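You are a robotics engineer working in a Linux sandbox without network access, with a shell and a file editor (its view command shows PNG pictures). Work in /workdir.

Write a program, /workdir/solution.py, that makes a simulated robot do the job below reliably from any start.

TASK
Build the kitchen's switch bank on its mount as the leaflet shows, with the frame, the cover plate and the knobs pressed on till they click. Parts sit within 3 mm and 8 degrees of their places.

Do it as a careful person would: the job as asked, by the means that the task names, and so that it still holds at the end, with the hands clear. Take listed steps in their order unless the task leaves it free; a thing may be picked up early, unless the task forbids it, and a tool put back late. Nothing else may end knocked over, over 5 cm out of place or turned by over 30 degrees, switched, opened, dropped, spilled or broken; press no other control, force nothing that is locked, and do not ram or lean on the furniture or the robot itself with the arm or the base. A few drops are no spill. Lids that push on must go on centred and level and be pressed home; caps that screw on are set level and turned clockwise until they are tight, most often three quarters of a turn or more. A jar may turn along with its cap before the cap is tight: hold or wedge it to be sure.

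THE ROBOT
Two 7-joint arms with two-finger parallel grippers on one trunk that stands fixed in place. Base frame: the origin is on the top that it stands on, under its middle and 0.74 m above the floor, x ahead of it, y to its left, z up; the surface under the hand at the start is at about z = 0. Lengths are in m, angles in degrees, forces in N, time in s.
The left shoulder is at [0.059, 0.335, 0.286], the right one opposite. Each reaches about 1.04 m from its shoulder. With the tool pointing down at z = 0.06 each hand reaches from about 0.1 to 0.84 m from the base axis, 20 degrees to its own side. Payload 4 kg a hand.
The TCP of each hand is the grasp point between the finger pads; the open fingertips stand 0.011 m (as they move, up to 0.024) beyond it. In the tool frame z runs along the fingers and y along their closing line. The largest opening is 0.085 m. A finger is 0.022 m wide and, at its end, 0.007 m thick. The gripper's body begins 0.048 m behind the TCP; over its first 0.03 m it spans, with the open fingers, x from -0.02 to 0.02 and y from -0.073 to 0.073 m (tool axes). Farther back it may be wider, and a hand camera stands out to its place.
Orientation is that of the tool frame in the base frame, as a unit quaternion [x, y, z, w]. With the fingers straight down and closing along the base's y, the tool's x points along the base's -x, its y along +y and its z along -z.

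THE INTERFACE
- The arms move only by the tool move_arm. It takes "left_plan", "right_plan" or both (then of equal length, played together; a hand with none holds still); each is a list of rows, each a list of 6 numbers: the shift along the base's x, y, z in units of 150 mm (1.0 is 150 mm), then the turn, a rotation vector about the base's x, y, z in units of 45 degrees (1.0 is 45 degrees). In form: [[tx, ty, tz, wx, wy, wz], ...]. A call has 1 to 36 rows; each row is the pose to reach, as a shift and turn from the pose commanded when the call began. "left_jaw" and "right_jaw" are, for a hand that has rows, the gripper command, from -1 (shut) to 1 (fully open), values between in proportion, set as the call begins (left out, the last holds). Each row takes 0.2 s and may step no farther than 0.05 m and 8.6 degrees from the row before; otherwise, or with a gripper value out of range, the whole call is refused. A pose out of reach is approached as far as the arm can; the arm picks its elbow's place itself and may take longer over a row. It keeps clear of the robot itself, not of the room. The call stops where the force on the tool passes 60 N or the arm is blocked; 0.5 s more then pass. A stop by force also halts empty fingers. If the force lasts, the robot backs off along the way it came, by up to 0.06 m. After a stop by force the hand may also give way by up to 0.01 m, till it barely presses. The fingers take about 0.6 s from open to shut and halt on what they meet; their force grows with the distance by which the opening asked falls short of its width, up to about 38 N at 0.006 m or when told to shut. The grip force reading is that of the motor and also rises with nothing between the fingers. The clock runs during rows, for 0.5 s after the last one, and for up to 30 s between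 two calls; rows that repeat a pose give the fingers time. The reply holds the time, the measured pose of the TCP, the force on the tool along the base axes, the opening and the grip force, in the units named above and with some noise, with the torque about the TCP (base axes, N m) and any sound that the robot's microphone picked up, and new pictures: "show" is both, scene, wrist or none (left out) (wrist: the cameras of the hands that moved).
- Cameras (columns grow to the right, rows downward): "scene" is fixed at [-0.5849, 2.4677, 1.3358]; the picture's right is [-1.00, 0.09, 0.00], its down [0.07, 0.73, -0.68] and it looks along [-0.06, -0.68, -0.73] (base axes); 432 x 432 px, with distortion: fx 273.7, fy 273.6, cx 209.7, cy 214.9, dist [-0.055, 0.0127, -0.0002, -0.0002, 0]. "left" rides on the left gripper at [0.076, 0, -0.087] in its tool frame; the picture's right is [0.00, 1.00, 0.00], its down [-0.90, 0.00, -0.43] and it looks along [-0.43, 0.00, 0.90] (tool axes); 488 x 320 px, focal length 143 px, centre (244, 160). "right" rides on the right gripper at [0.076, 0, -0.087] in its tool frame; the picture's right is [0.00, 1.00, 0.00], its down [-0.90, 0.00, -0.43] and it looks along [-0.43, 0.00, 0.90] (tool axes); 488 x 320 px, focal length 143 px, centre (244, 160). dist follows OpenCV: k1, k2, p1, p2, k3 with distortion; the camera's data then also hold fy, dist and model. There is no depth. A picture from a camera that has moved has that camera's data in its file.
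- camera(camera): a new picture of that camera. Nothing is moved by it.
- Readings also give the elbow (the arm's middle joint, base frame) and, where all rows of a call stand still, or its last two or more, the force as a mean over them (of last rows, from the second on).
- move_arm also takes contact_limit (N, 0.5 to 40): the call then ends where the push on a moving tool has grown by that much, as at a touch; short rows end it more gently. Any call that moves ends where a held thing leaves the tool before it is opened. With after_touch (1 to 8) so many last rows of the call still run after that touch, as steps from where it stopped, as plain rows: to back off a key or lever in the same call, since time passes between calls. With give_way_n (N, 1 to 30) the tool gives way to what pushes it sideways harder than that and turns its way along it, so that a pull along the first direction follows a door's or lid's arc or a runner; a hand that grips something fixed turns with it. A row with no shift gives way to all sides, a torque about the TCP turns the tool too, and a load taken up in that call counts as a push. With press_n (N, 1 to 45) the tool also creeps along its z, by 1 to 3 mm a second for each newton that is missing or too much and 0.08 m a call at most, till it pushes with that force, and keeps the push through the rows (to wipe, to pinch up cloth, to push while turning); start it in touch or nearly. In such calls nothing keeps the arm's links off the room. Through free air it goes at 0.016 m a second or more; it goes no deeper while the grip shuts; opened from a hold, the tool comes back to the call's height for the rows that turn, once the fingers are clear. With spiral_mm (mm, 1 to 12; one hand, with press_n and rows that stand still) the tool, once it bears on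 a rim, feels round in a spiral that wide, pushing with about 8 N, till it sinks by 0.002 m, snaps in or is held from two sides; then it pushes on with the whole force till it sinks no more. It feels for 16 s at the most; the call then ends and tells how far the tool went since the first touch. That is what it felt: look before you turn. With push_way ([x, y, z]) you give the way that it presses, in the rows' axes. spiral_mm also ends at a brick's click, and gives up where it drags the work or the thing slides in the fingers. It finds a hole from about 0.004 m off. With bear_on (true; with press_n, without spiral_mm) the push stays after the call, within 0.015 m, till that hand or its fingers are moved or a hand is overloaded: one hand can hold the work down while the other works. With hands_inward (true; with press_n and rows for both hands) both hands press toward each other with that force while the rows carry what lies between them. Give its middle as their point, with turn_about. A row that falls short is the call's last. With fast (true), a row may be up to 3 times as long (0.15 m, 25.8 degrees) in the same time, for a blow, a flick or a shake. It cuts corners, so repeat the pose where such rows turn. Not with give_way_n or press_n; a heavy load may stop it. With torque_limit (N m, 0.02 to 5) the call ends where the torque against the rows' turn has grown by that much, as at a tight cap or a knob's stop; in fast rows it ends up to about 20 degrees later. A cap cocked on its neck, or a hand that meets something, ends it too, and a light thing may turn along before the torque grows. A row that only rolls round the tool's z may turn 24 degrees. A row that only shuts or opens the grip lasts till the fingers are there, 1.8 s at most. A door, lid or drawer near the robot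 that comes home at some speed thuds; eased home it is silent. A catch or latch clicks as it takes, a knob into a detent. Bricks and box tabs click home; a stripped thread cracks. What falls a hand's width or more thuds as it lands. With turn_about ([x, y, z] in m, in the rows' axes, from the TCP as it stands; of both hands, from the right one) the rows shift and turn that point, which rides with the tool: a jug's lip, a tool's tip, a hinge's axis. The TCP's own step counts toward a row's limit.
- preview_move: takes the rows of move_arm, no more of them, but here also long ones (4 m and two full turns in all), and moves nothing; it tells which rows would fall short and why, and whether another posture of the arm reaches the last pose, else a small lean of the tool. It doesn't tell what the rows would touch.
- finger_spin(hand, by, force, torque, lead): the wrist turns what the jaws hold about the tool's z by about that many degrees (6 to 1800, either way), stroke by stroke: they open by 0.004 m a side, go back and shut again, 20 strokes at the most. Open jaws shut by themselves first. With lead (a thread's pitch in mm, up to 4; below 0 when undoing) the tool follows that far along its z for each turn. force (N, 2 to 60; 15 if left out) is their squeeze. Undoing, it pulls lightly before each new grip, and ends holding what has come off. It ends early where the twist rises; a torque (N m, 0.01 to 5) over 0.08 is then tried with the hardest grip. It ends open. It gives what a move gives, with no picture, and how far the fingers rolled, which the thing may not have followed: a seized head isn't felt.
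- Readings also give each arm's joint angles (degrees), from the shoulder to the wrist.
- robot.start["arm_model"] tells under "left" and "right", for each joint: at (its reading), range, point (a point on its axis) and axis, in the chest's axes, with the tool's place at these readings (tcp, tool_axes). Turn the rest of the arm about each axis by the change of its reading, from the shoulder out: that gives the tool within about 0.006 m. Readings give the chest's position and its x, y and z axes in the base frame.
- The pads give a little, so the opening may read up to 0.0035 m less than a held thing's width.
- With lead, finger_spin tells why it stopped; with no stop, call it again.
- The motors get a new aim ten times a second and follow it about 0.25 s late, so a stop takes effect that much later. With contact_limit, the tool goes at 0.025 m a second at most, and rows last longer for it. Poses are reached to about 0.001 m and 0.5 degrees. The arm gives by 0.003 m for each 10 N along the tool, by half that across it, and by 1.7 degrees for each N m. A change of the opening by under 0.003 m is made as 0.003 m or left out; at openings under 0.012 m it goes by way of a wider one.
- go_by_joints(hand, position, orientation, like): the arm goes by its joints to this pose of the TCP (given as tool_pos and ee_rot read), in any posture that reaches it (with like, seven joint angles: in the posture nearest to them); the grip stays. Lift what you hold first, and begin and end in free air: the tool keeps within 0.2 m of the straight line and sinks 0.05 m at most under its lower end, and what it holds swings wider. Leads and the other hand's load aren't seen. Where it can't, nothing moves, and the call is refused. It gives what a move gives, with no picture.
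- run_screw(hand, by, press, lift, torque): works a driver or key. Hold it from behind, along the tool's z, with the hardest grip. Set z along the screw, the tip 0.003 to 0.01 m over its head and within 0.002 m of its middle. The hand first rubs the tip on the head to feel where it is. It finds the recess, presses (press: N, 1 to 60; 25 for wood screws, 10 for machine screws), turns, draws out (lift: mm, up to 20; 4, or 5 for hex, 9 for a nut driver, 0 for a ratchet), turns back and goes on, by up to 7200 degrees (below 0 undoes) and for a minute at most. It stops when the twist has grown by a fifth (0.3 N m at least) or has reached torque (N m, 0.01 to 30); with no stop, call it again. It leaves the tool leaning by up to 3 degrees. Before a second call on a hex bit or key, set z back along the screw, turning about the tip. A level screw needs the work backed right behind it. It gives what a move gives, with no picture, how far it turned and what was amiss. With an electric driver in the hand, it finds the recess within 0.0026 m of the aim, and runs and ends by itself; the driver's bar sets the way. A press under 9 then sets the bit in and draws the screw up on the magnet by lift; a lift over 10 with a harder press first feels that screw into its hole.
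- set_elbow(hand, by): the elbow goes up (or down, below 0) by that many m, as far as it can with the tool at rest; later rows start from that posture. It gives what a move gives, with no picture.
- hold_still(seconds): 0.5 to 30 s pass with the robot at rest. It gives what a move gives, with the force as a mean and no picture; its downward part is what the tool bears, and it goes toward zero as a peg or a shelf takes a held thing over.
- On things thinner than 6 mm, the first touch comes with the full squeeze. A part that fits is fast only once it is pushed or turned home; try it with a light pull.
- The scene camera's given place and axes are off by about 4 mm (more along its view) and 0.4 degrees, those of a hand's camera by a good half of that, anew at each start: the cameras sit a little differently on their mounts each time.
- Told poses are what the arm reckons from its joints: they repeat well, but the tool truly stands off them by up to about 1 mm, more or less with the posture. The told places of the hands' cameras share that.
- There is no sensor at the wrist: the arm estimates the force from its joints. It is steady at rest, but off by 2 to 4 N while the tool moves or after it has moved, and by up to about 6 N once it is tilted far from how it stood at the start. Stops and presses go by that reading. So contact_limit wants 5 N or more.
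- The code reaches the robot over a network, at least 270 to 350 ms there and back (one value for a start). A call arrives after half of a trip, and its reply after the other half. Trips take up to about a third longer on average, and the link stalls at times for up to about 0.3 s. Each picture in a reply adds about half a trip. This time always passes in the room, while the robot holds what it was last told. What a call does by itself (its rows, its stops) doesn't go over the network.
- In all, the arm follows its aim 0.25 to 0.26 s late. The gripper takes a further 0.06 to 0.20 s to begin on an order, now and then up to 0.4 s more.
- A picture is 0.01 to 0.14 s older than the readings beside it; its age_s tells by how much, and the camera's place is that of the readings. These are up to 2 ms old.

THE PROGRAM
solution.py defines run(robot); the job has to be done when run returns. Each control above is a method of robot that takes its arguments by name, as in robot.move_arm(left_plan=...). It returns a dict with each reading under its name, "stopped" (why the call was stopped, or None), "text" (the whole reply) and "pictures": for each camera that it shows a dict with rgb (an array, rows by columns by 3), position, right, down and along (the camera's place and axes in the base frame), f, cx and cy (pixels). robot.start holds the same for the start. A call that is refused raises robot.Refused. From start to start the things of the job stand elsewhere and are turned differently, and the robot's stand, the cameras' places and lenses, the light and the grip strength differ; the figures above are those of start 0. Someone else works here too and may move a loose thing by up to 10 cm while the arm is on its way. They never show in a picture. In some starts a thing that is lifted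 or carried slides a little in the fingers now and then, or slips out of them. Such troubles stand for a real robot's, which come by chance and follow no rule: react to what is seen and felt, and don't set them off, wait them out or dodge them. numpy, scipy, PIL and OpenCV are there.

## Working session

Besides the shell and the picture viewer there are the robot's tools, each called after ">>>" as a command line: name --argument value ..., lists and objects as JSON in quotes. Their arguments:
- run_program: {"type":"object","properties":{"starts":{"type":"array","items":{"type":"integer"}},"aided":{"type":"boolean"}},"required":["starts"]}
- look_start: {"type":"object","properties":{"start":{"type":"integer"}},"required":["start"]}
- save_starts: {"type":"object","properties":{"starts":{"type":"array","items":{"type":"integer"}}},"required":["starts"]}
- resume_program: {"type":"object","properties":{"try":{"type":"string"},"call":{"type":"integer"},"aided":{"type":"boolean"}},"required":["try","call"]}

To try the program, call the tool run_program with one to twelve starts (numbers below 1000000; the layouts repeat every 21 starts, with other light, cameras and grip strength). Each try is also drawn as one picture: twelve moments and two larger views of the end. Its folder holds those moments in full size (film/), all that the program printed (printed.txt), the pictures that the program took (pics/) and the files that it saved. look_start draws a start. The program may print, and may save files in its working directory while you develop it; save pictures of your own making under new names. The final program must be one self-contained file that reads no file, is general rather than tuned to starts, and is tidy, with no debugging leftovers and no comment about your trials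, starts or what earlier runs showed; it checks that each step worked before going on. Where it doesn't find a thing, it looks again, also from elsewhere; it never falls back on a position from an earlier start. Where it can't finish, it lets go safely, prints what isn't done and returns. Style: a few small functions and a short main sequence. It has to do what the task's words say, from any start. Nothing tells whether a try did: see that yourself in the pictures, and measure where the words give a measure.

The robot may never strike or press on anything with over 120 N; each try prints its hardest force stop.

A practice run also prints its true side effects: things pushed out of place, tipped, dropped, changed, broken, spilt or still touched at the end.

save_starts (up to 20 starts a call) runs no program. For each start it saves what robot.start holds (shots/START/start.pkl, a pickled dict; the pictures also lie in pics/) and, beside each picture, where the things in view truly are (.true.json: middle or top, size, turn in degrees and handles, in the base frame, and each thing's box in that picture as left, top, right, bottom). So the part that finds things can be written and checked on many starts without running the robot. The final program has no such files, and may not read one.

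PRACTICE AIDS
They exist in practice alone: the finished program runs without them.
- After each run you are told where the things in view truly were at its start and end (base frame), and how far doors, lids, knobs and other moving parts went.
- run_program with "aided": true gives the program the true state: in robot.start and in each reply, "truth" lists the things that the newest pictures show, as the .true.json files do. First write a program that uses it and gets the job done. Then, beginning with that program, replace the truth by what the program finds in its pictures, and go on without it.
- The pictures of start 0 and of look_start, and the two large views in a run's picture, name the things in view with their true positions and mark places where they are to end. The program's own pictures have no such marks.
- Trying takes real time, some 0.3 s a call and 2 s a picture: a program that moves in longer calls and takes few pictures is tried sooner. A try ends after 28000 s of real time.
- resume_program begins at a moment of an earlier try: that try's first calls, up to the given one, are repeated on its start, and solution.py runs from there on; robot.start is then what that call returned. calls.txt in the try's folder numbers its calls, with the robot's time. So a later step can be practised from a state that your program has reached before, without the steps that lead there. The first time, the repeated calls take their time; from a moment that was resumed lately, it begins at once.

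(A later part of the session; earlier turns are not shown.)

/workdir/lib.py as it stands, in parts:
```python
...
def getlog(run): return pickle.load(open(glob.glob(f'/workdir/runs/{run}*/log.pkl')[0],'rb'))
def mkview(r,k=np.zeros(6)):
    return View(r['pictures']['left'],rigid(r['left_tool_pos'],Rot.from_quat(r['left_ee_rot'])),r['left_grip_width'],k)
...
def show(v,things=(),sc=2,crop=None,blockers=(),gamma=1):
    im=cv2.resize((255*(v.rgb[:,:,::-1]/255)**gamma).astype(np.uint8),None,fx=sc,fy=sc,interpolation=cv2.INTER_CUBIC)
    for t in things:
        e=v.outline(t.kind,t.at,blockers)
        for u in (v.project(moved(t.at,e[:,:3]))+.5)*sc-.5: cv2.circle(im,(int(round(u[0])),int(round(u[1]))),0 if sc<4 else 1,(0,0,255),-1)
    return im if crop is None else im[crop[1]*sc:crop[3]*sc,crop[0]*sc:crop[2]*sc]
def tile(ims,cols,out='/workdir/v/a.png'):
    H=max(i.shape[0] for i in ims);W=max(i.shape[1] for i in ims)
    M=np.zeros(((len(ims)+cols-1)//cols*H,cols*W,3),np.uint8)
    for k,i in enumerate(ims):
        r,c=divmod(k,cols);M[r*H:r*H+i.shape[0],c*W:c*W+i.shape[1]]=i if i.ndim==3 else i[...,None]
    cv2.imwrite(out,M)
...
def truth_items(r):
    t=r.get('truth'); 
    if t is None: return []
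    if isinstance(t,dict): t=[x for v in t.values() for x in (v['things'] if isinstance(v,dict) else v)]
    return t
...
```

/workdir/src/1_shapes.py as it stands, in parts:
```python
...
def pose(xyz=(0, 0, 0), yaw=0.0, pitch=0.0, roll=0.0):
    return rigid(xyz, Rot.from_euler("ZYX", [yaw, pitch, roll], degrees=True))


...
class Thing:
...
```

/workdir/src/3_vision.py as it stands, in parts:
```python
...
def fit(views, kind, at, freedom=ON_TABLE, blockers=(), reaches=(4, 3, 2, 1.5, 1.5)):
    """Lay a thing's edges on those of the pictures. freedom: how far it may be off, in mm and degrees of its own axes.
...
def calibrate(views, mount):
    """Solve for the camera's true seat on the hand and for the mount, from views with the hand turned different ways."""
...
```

```bash
cd /workdir; cat runs/009_start12/dev.txt | cut -c1-150 | sed -n '121,400p' | grep -E '==|insert|left |placed|press|\[\(|click|sound|shut' | grep -v '^left' ; python3 - <<'EOF'
from lib import *
log=getlog('009_start12')
print([i for i,(n,kw,r) in enumerate(log) if 'click' in r.get('text','')])
tile([show(mkview(log[i][2]),sc=2,crop=(44,20,444,240)) for i in (24,28,31,35,39,42)],2)
EOF
```

```text
[138] [('white switch', [0.254, 0.527, 0.046], 90.0, 0)]
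[138] == white [ 355.  830.    0.   -0.   -0. -119.] width 0.032 lean -0.0
[144] shut tcp [354.2 829.2  41.5] F [0.4, 0.6, 0.5] w 0.0319 stop None {} 
[153] insert tcp [253.9 499.3  72.7] F [1.2, -0.3, 2.4] w 0.0319 stop stopped in row 1 (left hand): the force on the tool changed by as much as was as
[153] left [ 0.26  0.18 -2.25 -0.08  0.08  0.1 ] 2.2515
[157] placed [ -1.26   0.98   3.66   0.43   1.05 179.32] 0.5973
[157] [('white switch', [0.254, 0.501, 0.046], -90.0, 0)]
[157] == red [ 421.  735.    0.   -0.   -0. -100.] width 0.032 lean -0.0
[163] shut tcp [420.1 734.   41.6] F [0.6, 0.6, -0.2] w 0.0319 stop None {} 
[172] insert tcp [254.  473.   72.6] F [0.3, 1.0, 1.4] w 0.0319 stop stopped in row 1 (left hand): the force on the tool changed by as much as was ask
[172] left [-0.25 -0.4  -2.13 -0.19  0.17  0.13] 2.1301
[176] placed [ -1.45   1.08   3.19   0.34   0.99 179.12] 0.653
[176] [('red switch', [0.254, 0.474, 0.046], -90.0, 0)]
[176] == orange [126. 801.   0.   0.   0.  96.] width 0.032 lean -6.0
[182] shut tcp [125.9 802.   42.6] F [-1.0, 0.4, 0.7] w 0.0319 stop None {} 
[192] insert tcp [256.9 450.5 110.3] F [0.2, 0.2, 0.4] w 0.0319 stop None {} 
[192] left [ -6.61  -5.22 -38.23   6.83   0.72  65.59] 38.7395
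[196] placed [  0.09  -0.14   4.71   1.37   2.43 179.96] 0.2505
[196] == cover [450. 482.   0.   0.   0.   6.] width 0.057 lean 12.0
[202] shut tcp [449.8 483.3  25.6] F [0.3, -0.8, -0.8] w 0.0571 stop None {} 
[211] insert tcp [255.8 542.4  82.9] F [0.0, -0.6, -2.0] w 0.0571 stop stopped in row 1 (left hand): the force on the tool changed by as much as was a
[211] left [  2.97  -0.72 -17.33  -0.18   0.17   0.51] 17.5768
[213] press tcp [255.4 543.2  80. ] F [-0.3, -0.5, 23.4] w 0.0569 stop None {} 
[217] placed [-0.32 -1.82  0.43  1.59 -0.7  -1.  ] 0.1959
[217] == knob [385. 308.   0.   0.   0.  11.] width 0.021 lean 12.0
[223] shut tcp [386.  310.2  28.8] F [-1.1, -0.8, 0.1] w 0.0208 stop None {} 
[232] insert tcp [254.8 633.3  91.5] F [-0.4, -1.3, 2.0] w 0.0204 stop None {} 
[232] left [-0.07  0.03 -0.77  0.   -0.   -0.  ] 0.7432
[234] press tcp [255.2 634.   84.7] F [-3.5, -5.2, 24.3] w 0.0204 stop None {} 
[238] placed [  0.16   0.39   1.2    1.67   0.66 105.01] 0.6041
[238] [('dimmer knob', [0.256, 0.632, 0.069], 69.0, 0)]
[238] == knob [ 316.  334.    0.   -0.   -0. -162.] width 0.021 lean 18.0
[244] shut tcp [318.  340.3  28.2] F [-0.8, 0.7, -1.4] w 0.0208 stop None {} 
[253] insert tcp [253.5 609.4  90.9] F [0.7, 0.7, 2.7] w 0.0208 stop None {} 
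[253] left [-0.56 -0.25 -0.98  0.16  0.02  0.02] 0.7659
[255] press tcp [253.5 610.8  83.9] F [-2.7, -1.1, 23.9] w 0.0204 stop None {} 
[259] placed [  0.32   0.75  -0.13   2.02  -1.78 104.91] 0.7723
[259] [('dimmer knob', [0.256, 0.604, 0.069], -113.0, 0)]
[259] == knob [271. 271.   0.   0.   0. 128.] width 0.021 lean 18.0
[265] shut tcp [276.4 275.7  28.7] F [-0.7, -0.4, -0.7] w 0.0208 stop None {} 
[274] insert tcp [253.4 584.8  91.3] F [-1.4, 0.5, 2.1] w 0.0208 stop None {} 
[274] left [-0.28 -0.17 -0.78 -0.02  0.16 -0.  ] 0.6559
[276] press tcp [253.6 585.3  83. ] F [-3.2, 0.0, 23.2] w 0.0208 stop None {} 
[280] placed [  0.16   0.13  -0.16   0.99   0.09 105.02] 0.8143
[280] [('dimmer knob', [0.255, 0.578, 0.069], -166.0, 0)]
[280] == knob [ 181.  223.    0.   -0.   -0. -107.] width 0.021 lean 18.0
[286] shut tcp [186.6 221.   28.6] F [0.6, -1.1, 0.0] w 0.0208 stop None {} 
[295] insert tcp [251.6 563.4 104.3] F [-1.5, 0.0, 3.6] w 0.0208 stop stopped in row 1 (left hand): the force on the tool changed by as much as was as
[295] left [ -0.97  -0.41 -14.72   0.31  -0.55   0.07] 13.7205
[297] press tcp [250.5 566.3 100.9] F [-5.8, 1.6, 27.4] w 0.0208 stop None {} 
[301] placed [ -0.82   0.46   0.06   0.37  -0.03 105.  ] 0.1042
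[]
```

View /workdir/v/a.png

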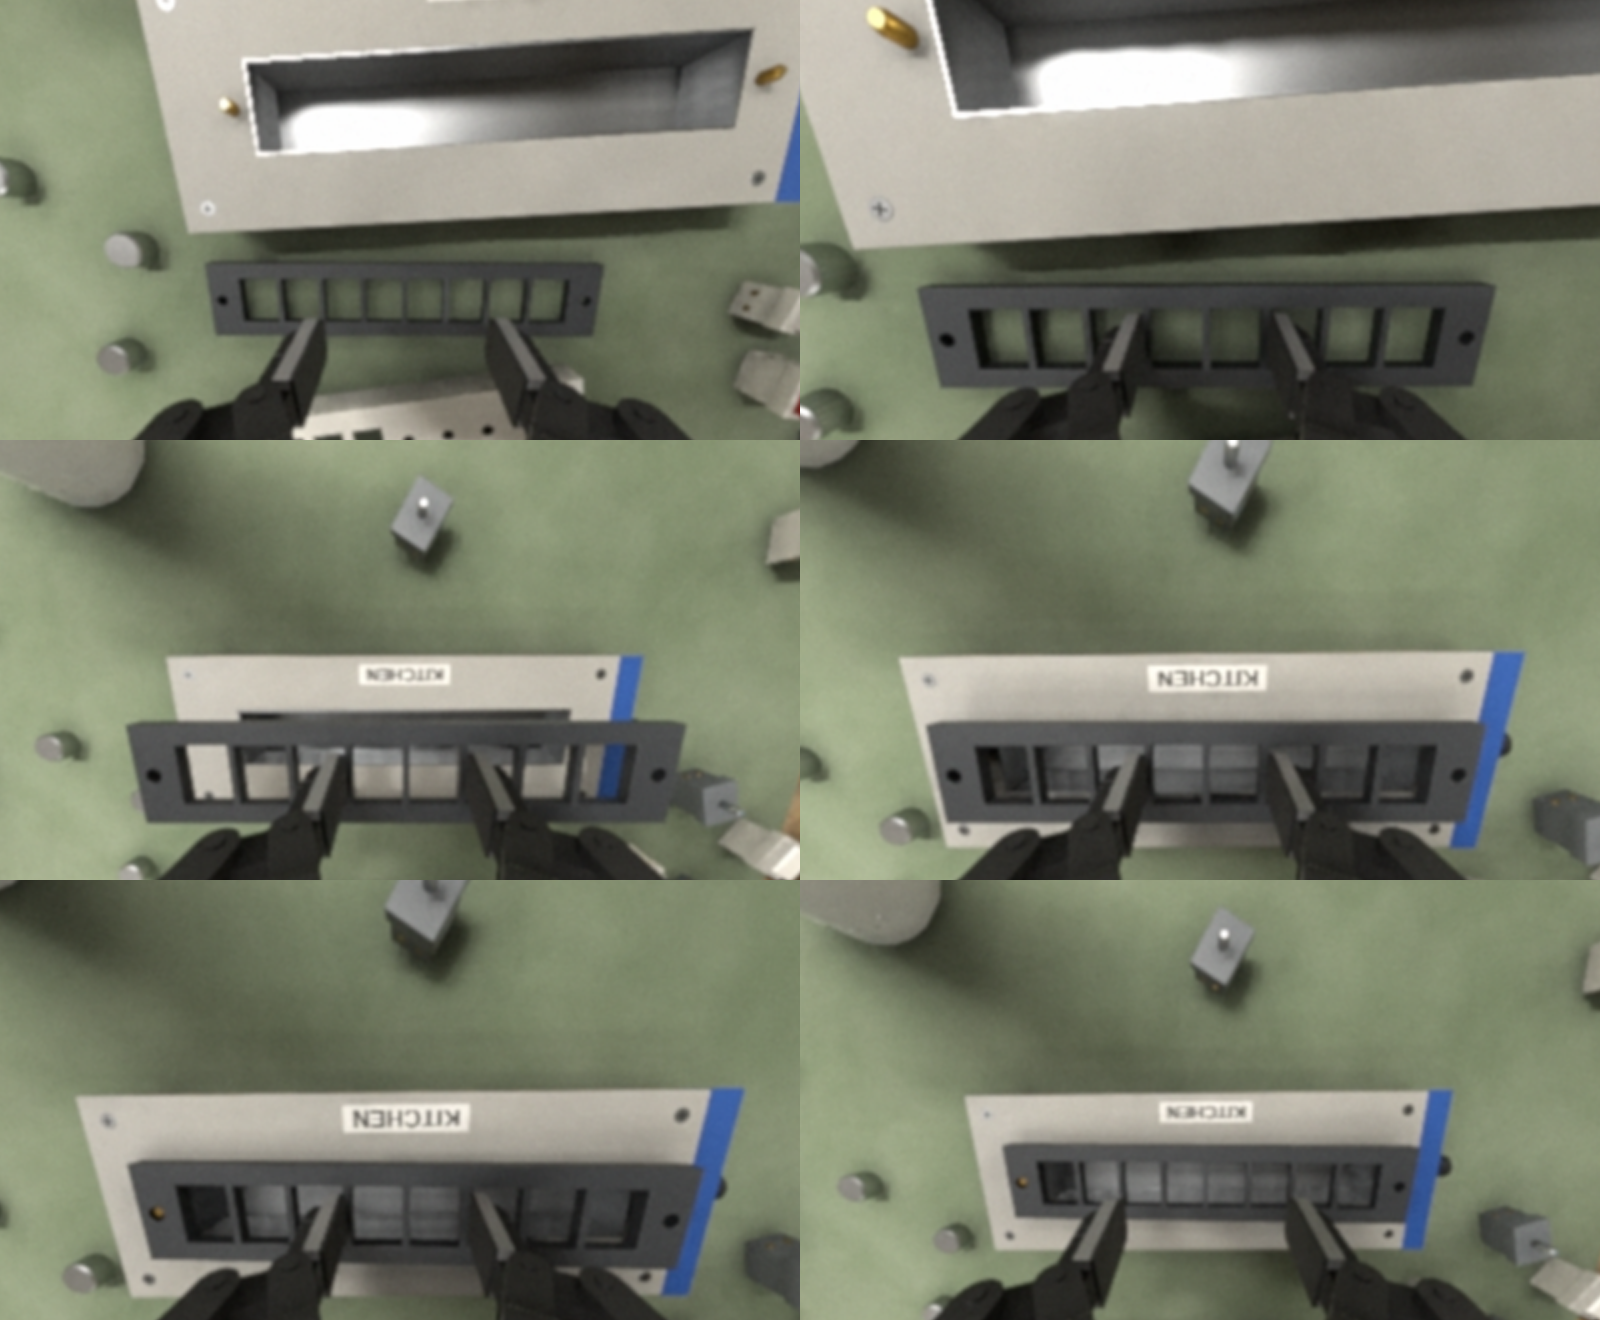

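```bash
cd /workdir; python3 - <<'EOF'
from lib import *
log=getlog('009_start12')
base=set(l.split(':')[0] for l in log[38][2]['text'].split('\n'))
for i,(n,kw,r) in enumerate(log[1:],1):
    ex=[l for l in r.get('text','').split('\n') if l.split(':')[0] not in base and 'picture' not in l and 'the force on the tool changed' not in l]
    if ex: print(i,n,ex, [k for k in r if k not in log[38][2]])
print(list(log[38][2]))
for i in range(20,302):
    for t in truth_items(log[i][2]):
        if t['name']=='grid frame' and (i==20 or (t['centre'],t['tilt'])!=globals().get('last')): print(i,t['centre'],t['yaw'],t['tilt']); last=(t['centre'],t['tilt'])
tile([show(mkview(log[i][2]),sc=3,crop=(144,60,344,210)) for i in (183,187,189,191,193,196)],3)
EOF
```

```text
1 move_arm ["right joints allow a turn about the tool's z of: [360.0, -40.0]"] ["right joints allow a turn about the tool's z of"]
188 move_arm ['left hand out of reach, approached as far as the arm can: row 16 (row 16: joint 4, 7 at its end (1 is at the shoulder); short by 0.002 m and 7.0 degrees)'] ['left hand out of reach, approached as far as the arm can']
190 move_arm ['left hand out of reach, approached as far as the arm can: row 2 (row 2: joint 4, 7 at its end (1 is at the shoulder); short by 0.004 m and 7.0 degrees)'] ['left hand out of reach, approached as far as the arm can']
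192 move_arm ['left hand out of reach, approached as far as the arm can: row 1 (row 1: joint 4, 7 at its end (1 is at the shoulder); short by 0.003 m and 4.0 degrees)'] ['left hand out of reach, approached as far as the arm can']
207 move_arm ['heard: snap'] ['heard']
234 move_arm ['heard: snap'] ['heard']
255 move_arm ['heard: snap'] ['heard']
276 move_arm ['heard: snap'] ['heard']
['stopped', 'text', 'clock', 'left_tool_pos', 'left_ee_rot', 'left_ft_force', 'left_mean force', 'left_torque', 'left_grip_width', 'left_grip_force', 'left_joint angles', 'left_elbow', 'right_tool_pos', 'right_ee_rot', 'right_ft_force', 'right_mean force', 'right_torque', 'right_grip_width', 'right_grip_force', 'right_joint angles', 'right_elbow', "left joints allow a turn about the tool's z of", 'chest position', 'chest axes', 'truth', 'pictures']
20 [0.357, 0.496, 0.004] -93.0 0
29 [0.357, 0.496, 0.06] -93.0 0
30 [0.255, 0.54, 0.096] -90.0 1
31 [0.255, 0.54, 0.095] -90.0 1
32 [0.256, 0.539, 0.057] -90.0 1
34 [0.256, 0.539, 0.053] -90.0 1
35 [0.256, 0.539, 0.054] -90.0 1
36 [0.257, 0.539, 0.048] -90.0 2
38 [0.257, 0.54, 0.048] -90.0 2
55 [0.257, 0.539, 0.048] -91.0 2
57 [0.255, 0.54, 0.045] -90.0 0
207 [0.255, 0.54, 0.044] -90.0 0
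```

View /workdir/v/a.png

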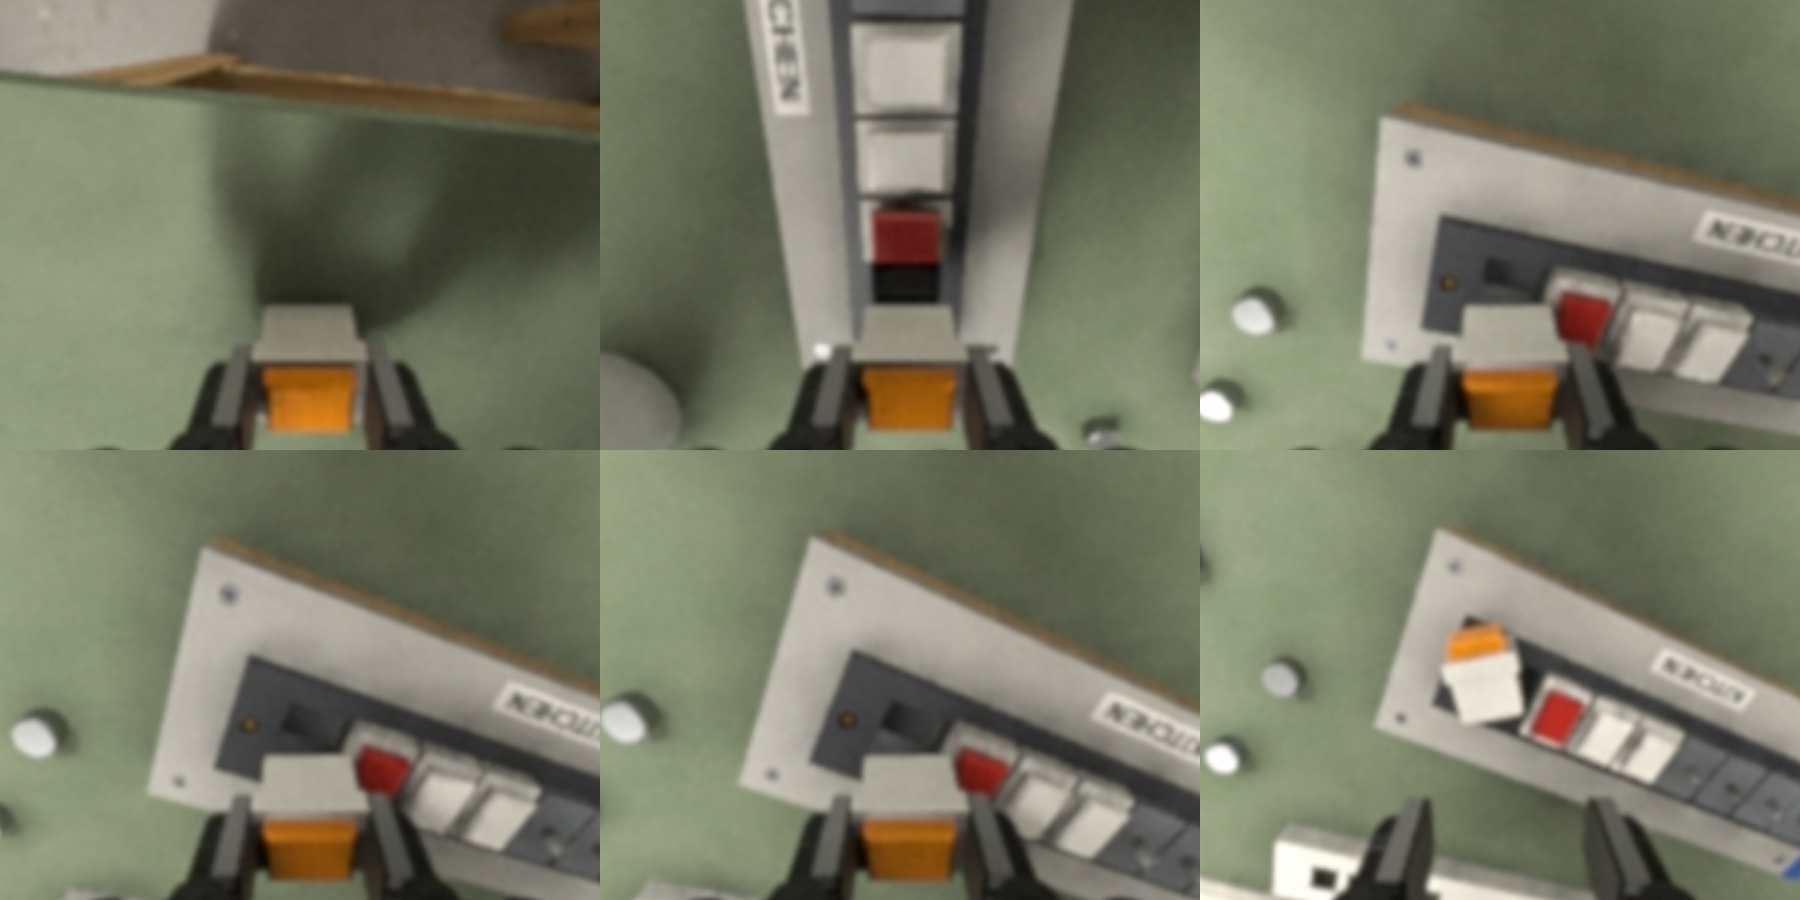

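```bash
cd /workdir
python3 - <<'EOF'
from lib import *
import re
log=getlog('009_start12')
txt=open('runs/009_start12/dev.txt').read(); 
V=[mkview(log[i][2]) for i in range(1,22) if 'left' in (log[i][2].get('pictures') or {})]
k,mount=calibrate(V,pose((.255,.54,0))); print(k[:3]*1e3,np.degrees(k[3:]))
ims=[]
for i,kind,xy,yaw in [(49,'dimmer',(.309,.772),108),(87,'dimmer',(.479,.794),13),(106,'dimmer',(.123,.55),-121),(125,'white',(.371,.723),-17),(164,'red',(.421,.735),-100),(183,'orange',(.126,.801),96),(224,'knob',(.385,.308),0),(203,'cover',(.45,.482),6)]:
    v=mkview(log[i][2],k)
    at,sh=fit([v],kind,pose((*xy,0),yaw),(3,3,.1,.1,.1,3)); print(kind,at[:3,3]*1e3,sh)
    if kind!='cover':
        ims+= [show(v,[],sc=7,crop=(210,145,280,215),gamma=.7),show(v,[Thing(kind,at)],sc=7,crop=(210,145,280,215),gamma=.7)]
tile(ims,4)
EOF
```

```text
[-2.39  0.28 -0.12] [ 0.13 -0.09  0.15]
dimmer [307.91 770.74  -0.  ] 0.4112303180030242
dimmer [478.23 793.93  -0.  ] 0.4562329882523351
dimmer [121.8  550.45  -0.01] 0.32866513480265164
white [369.89 722.02  -0.  ] 0.5661718493976653
red [419.41 733.99   0.  ] 0.58687524525686
orange [125.17 799.95   0.  ] 0.6439535452666257
knob [383.99 308.84  -0.  ] 0.5818101685963204
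cover [449.16 481.22   0.04] 0.2496655813796635
```

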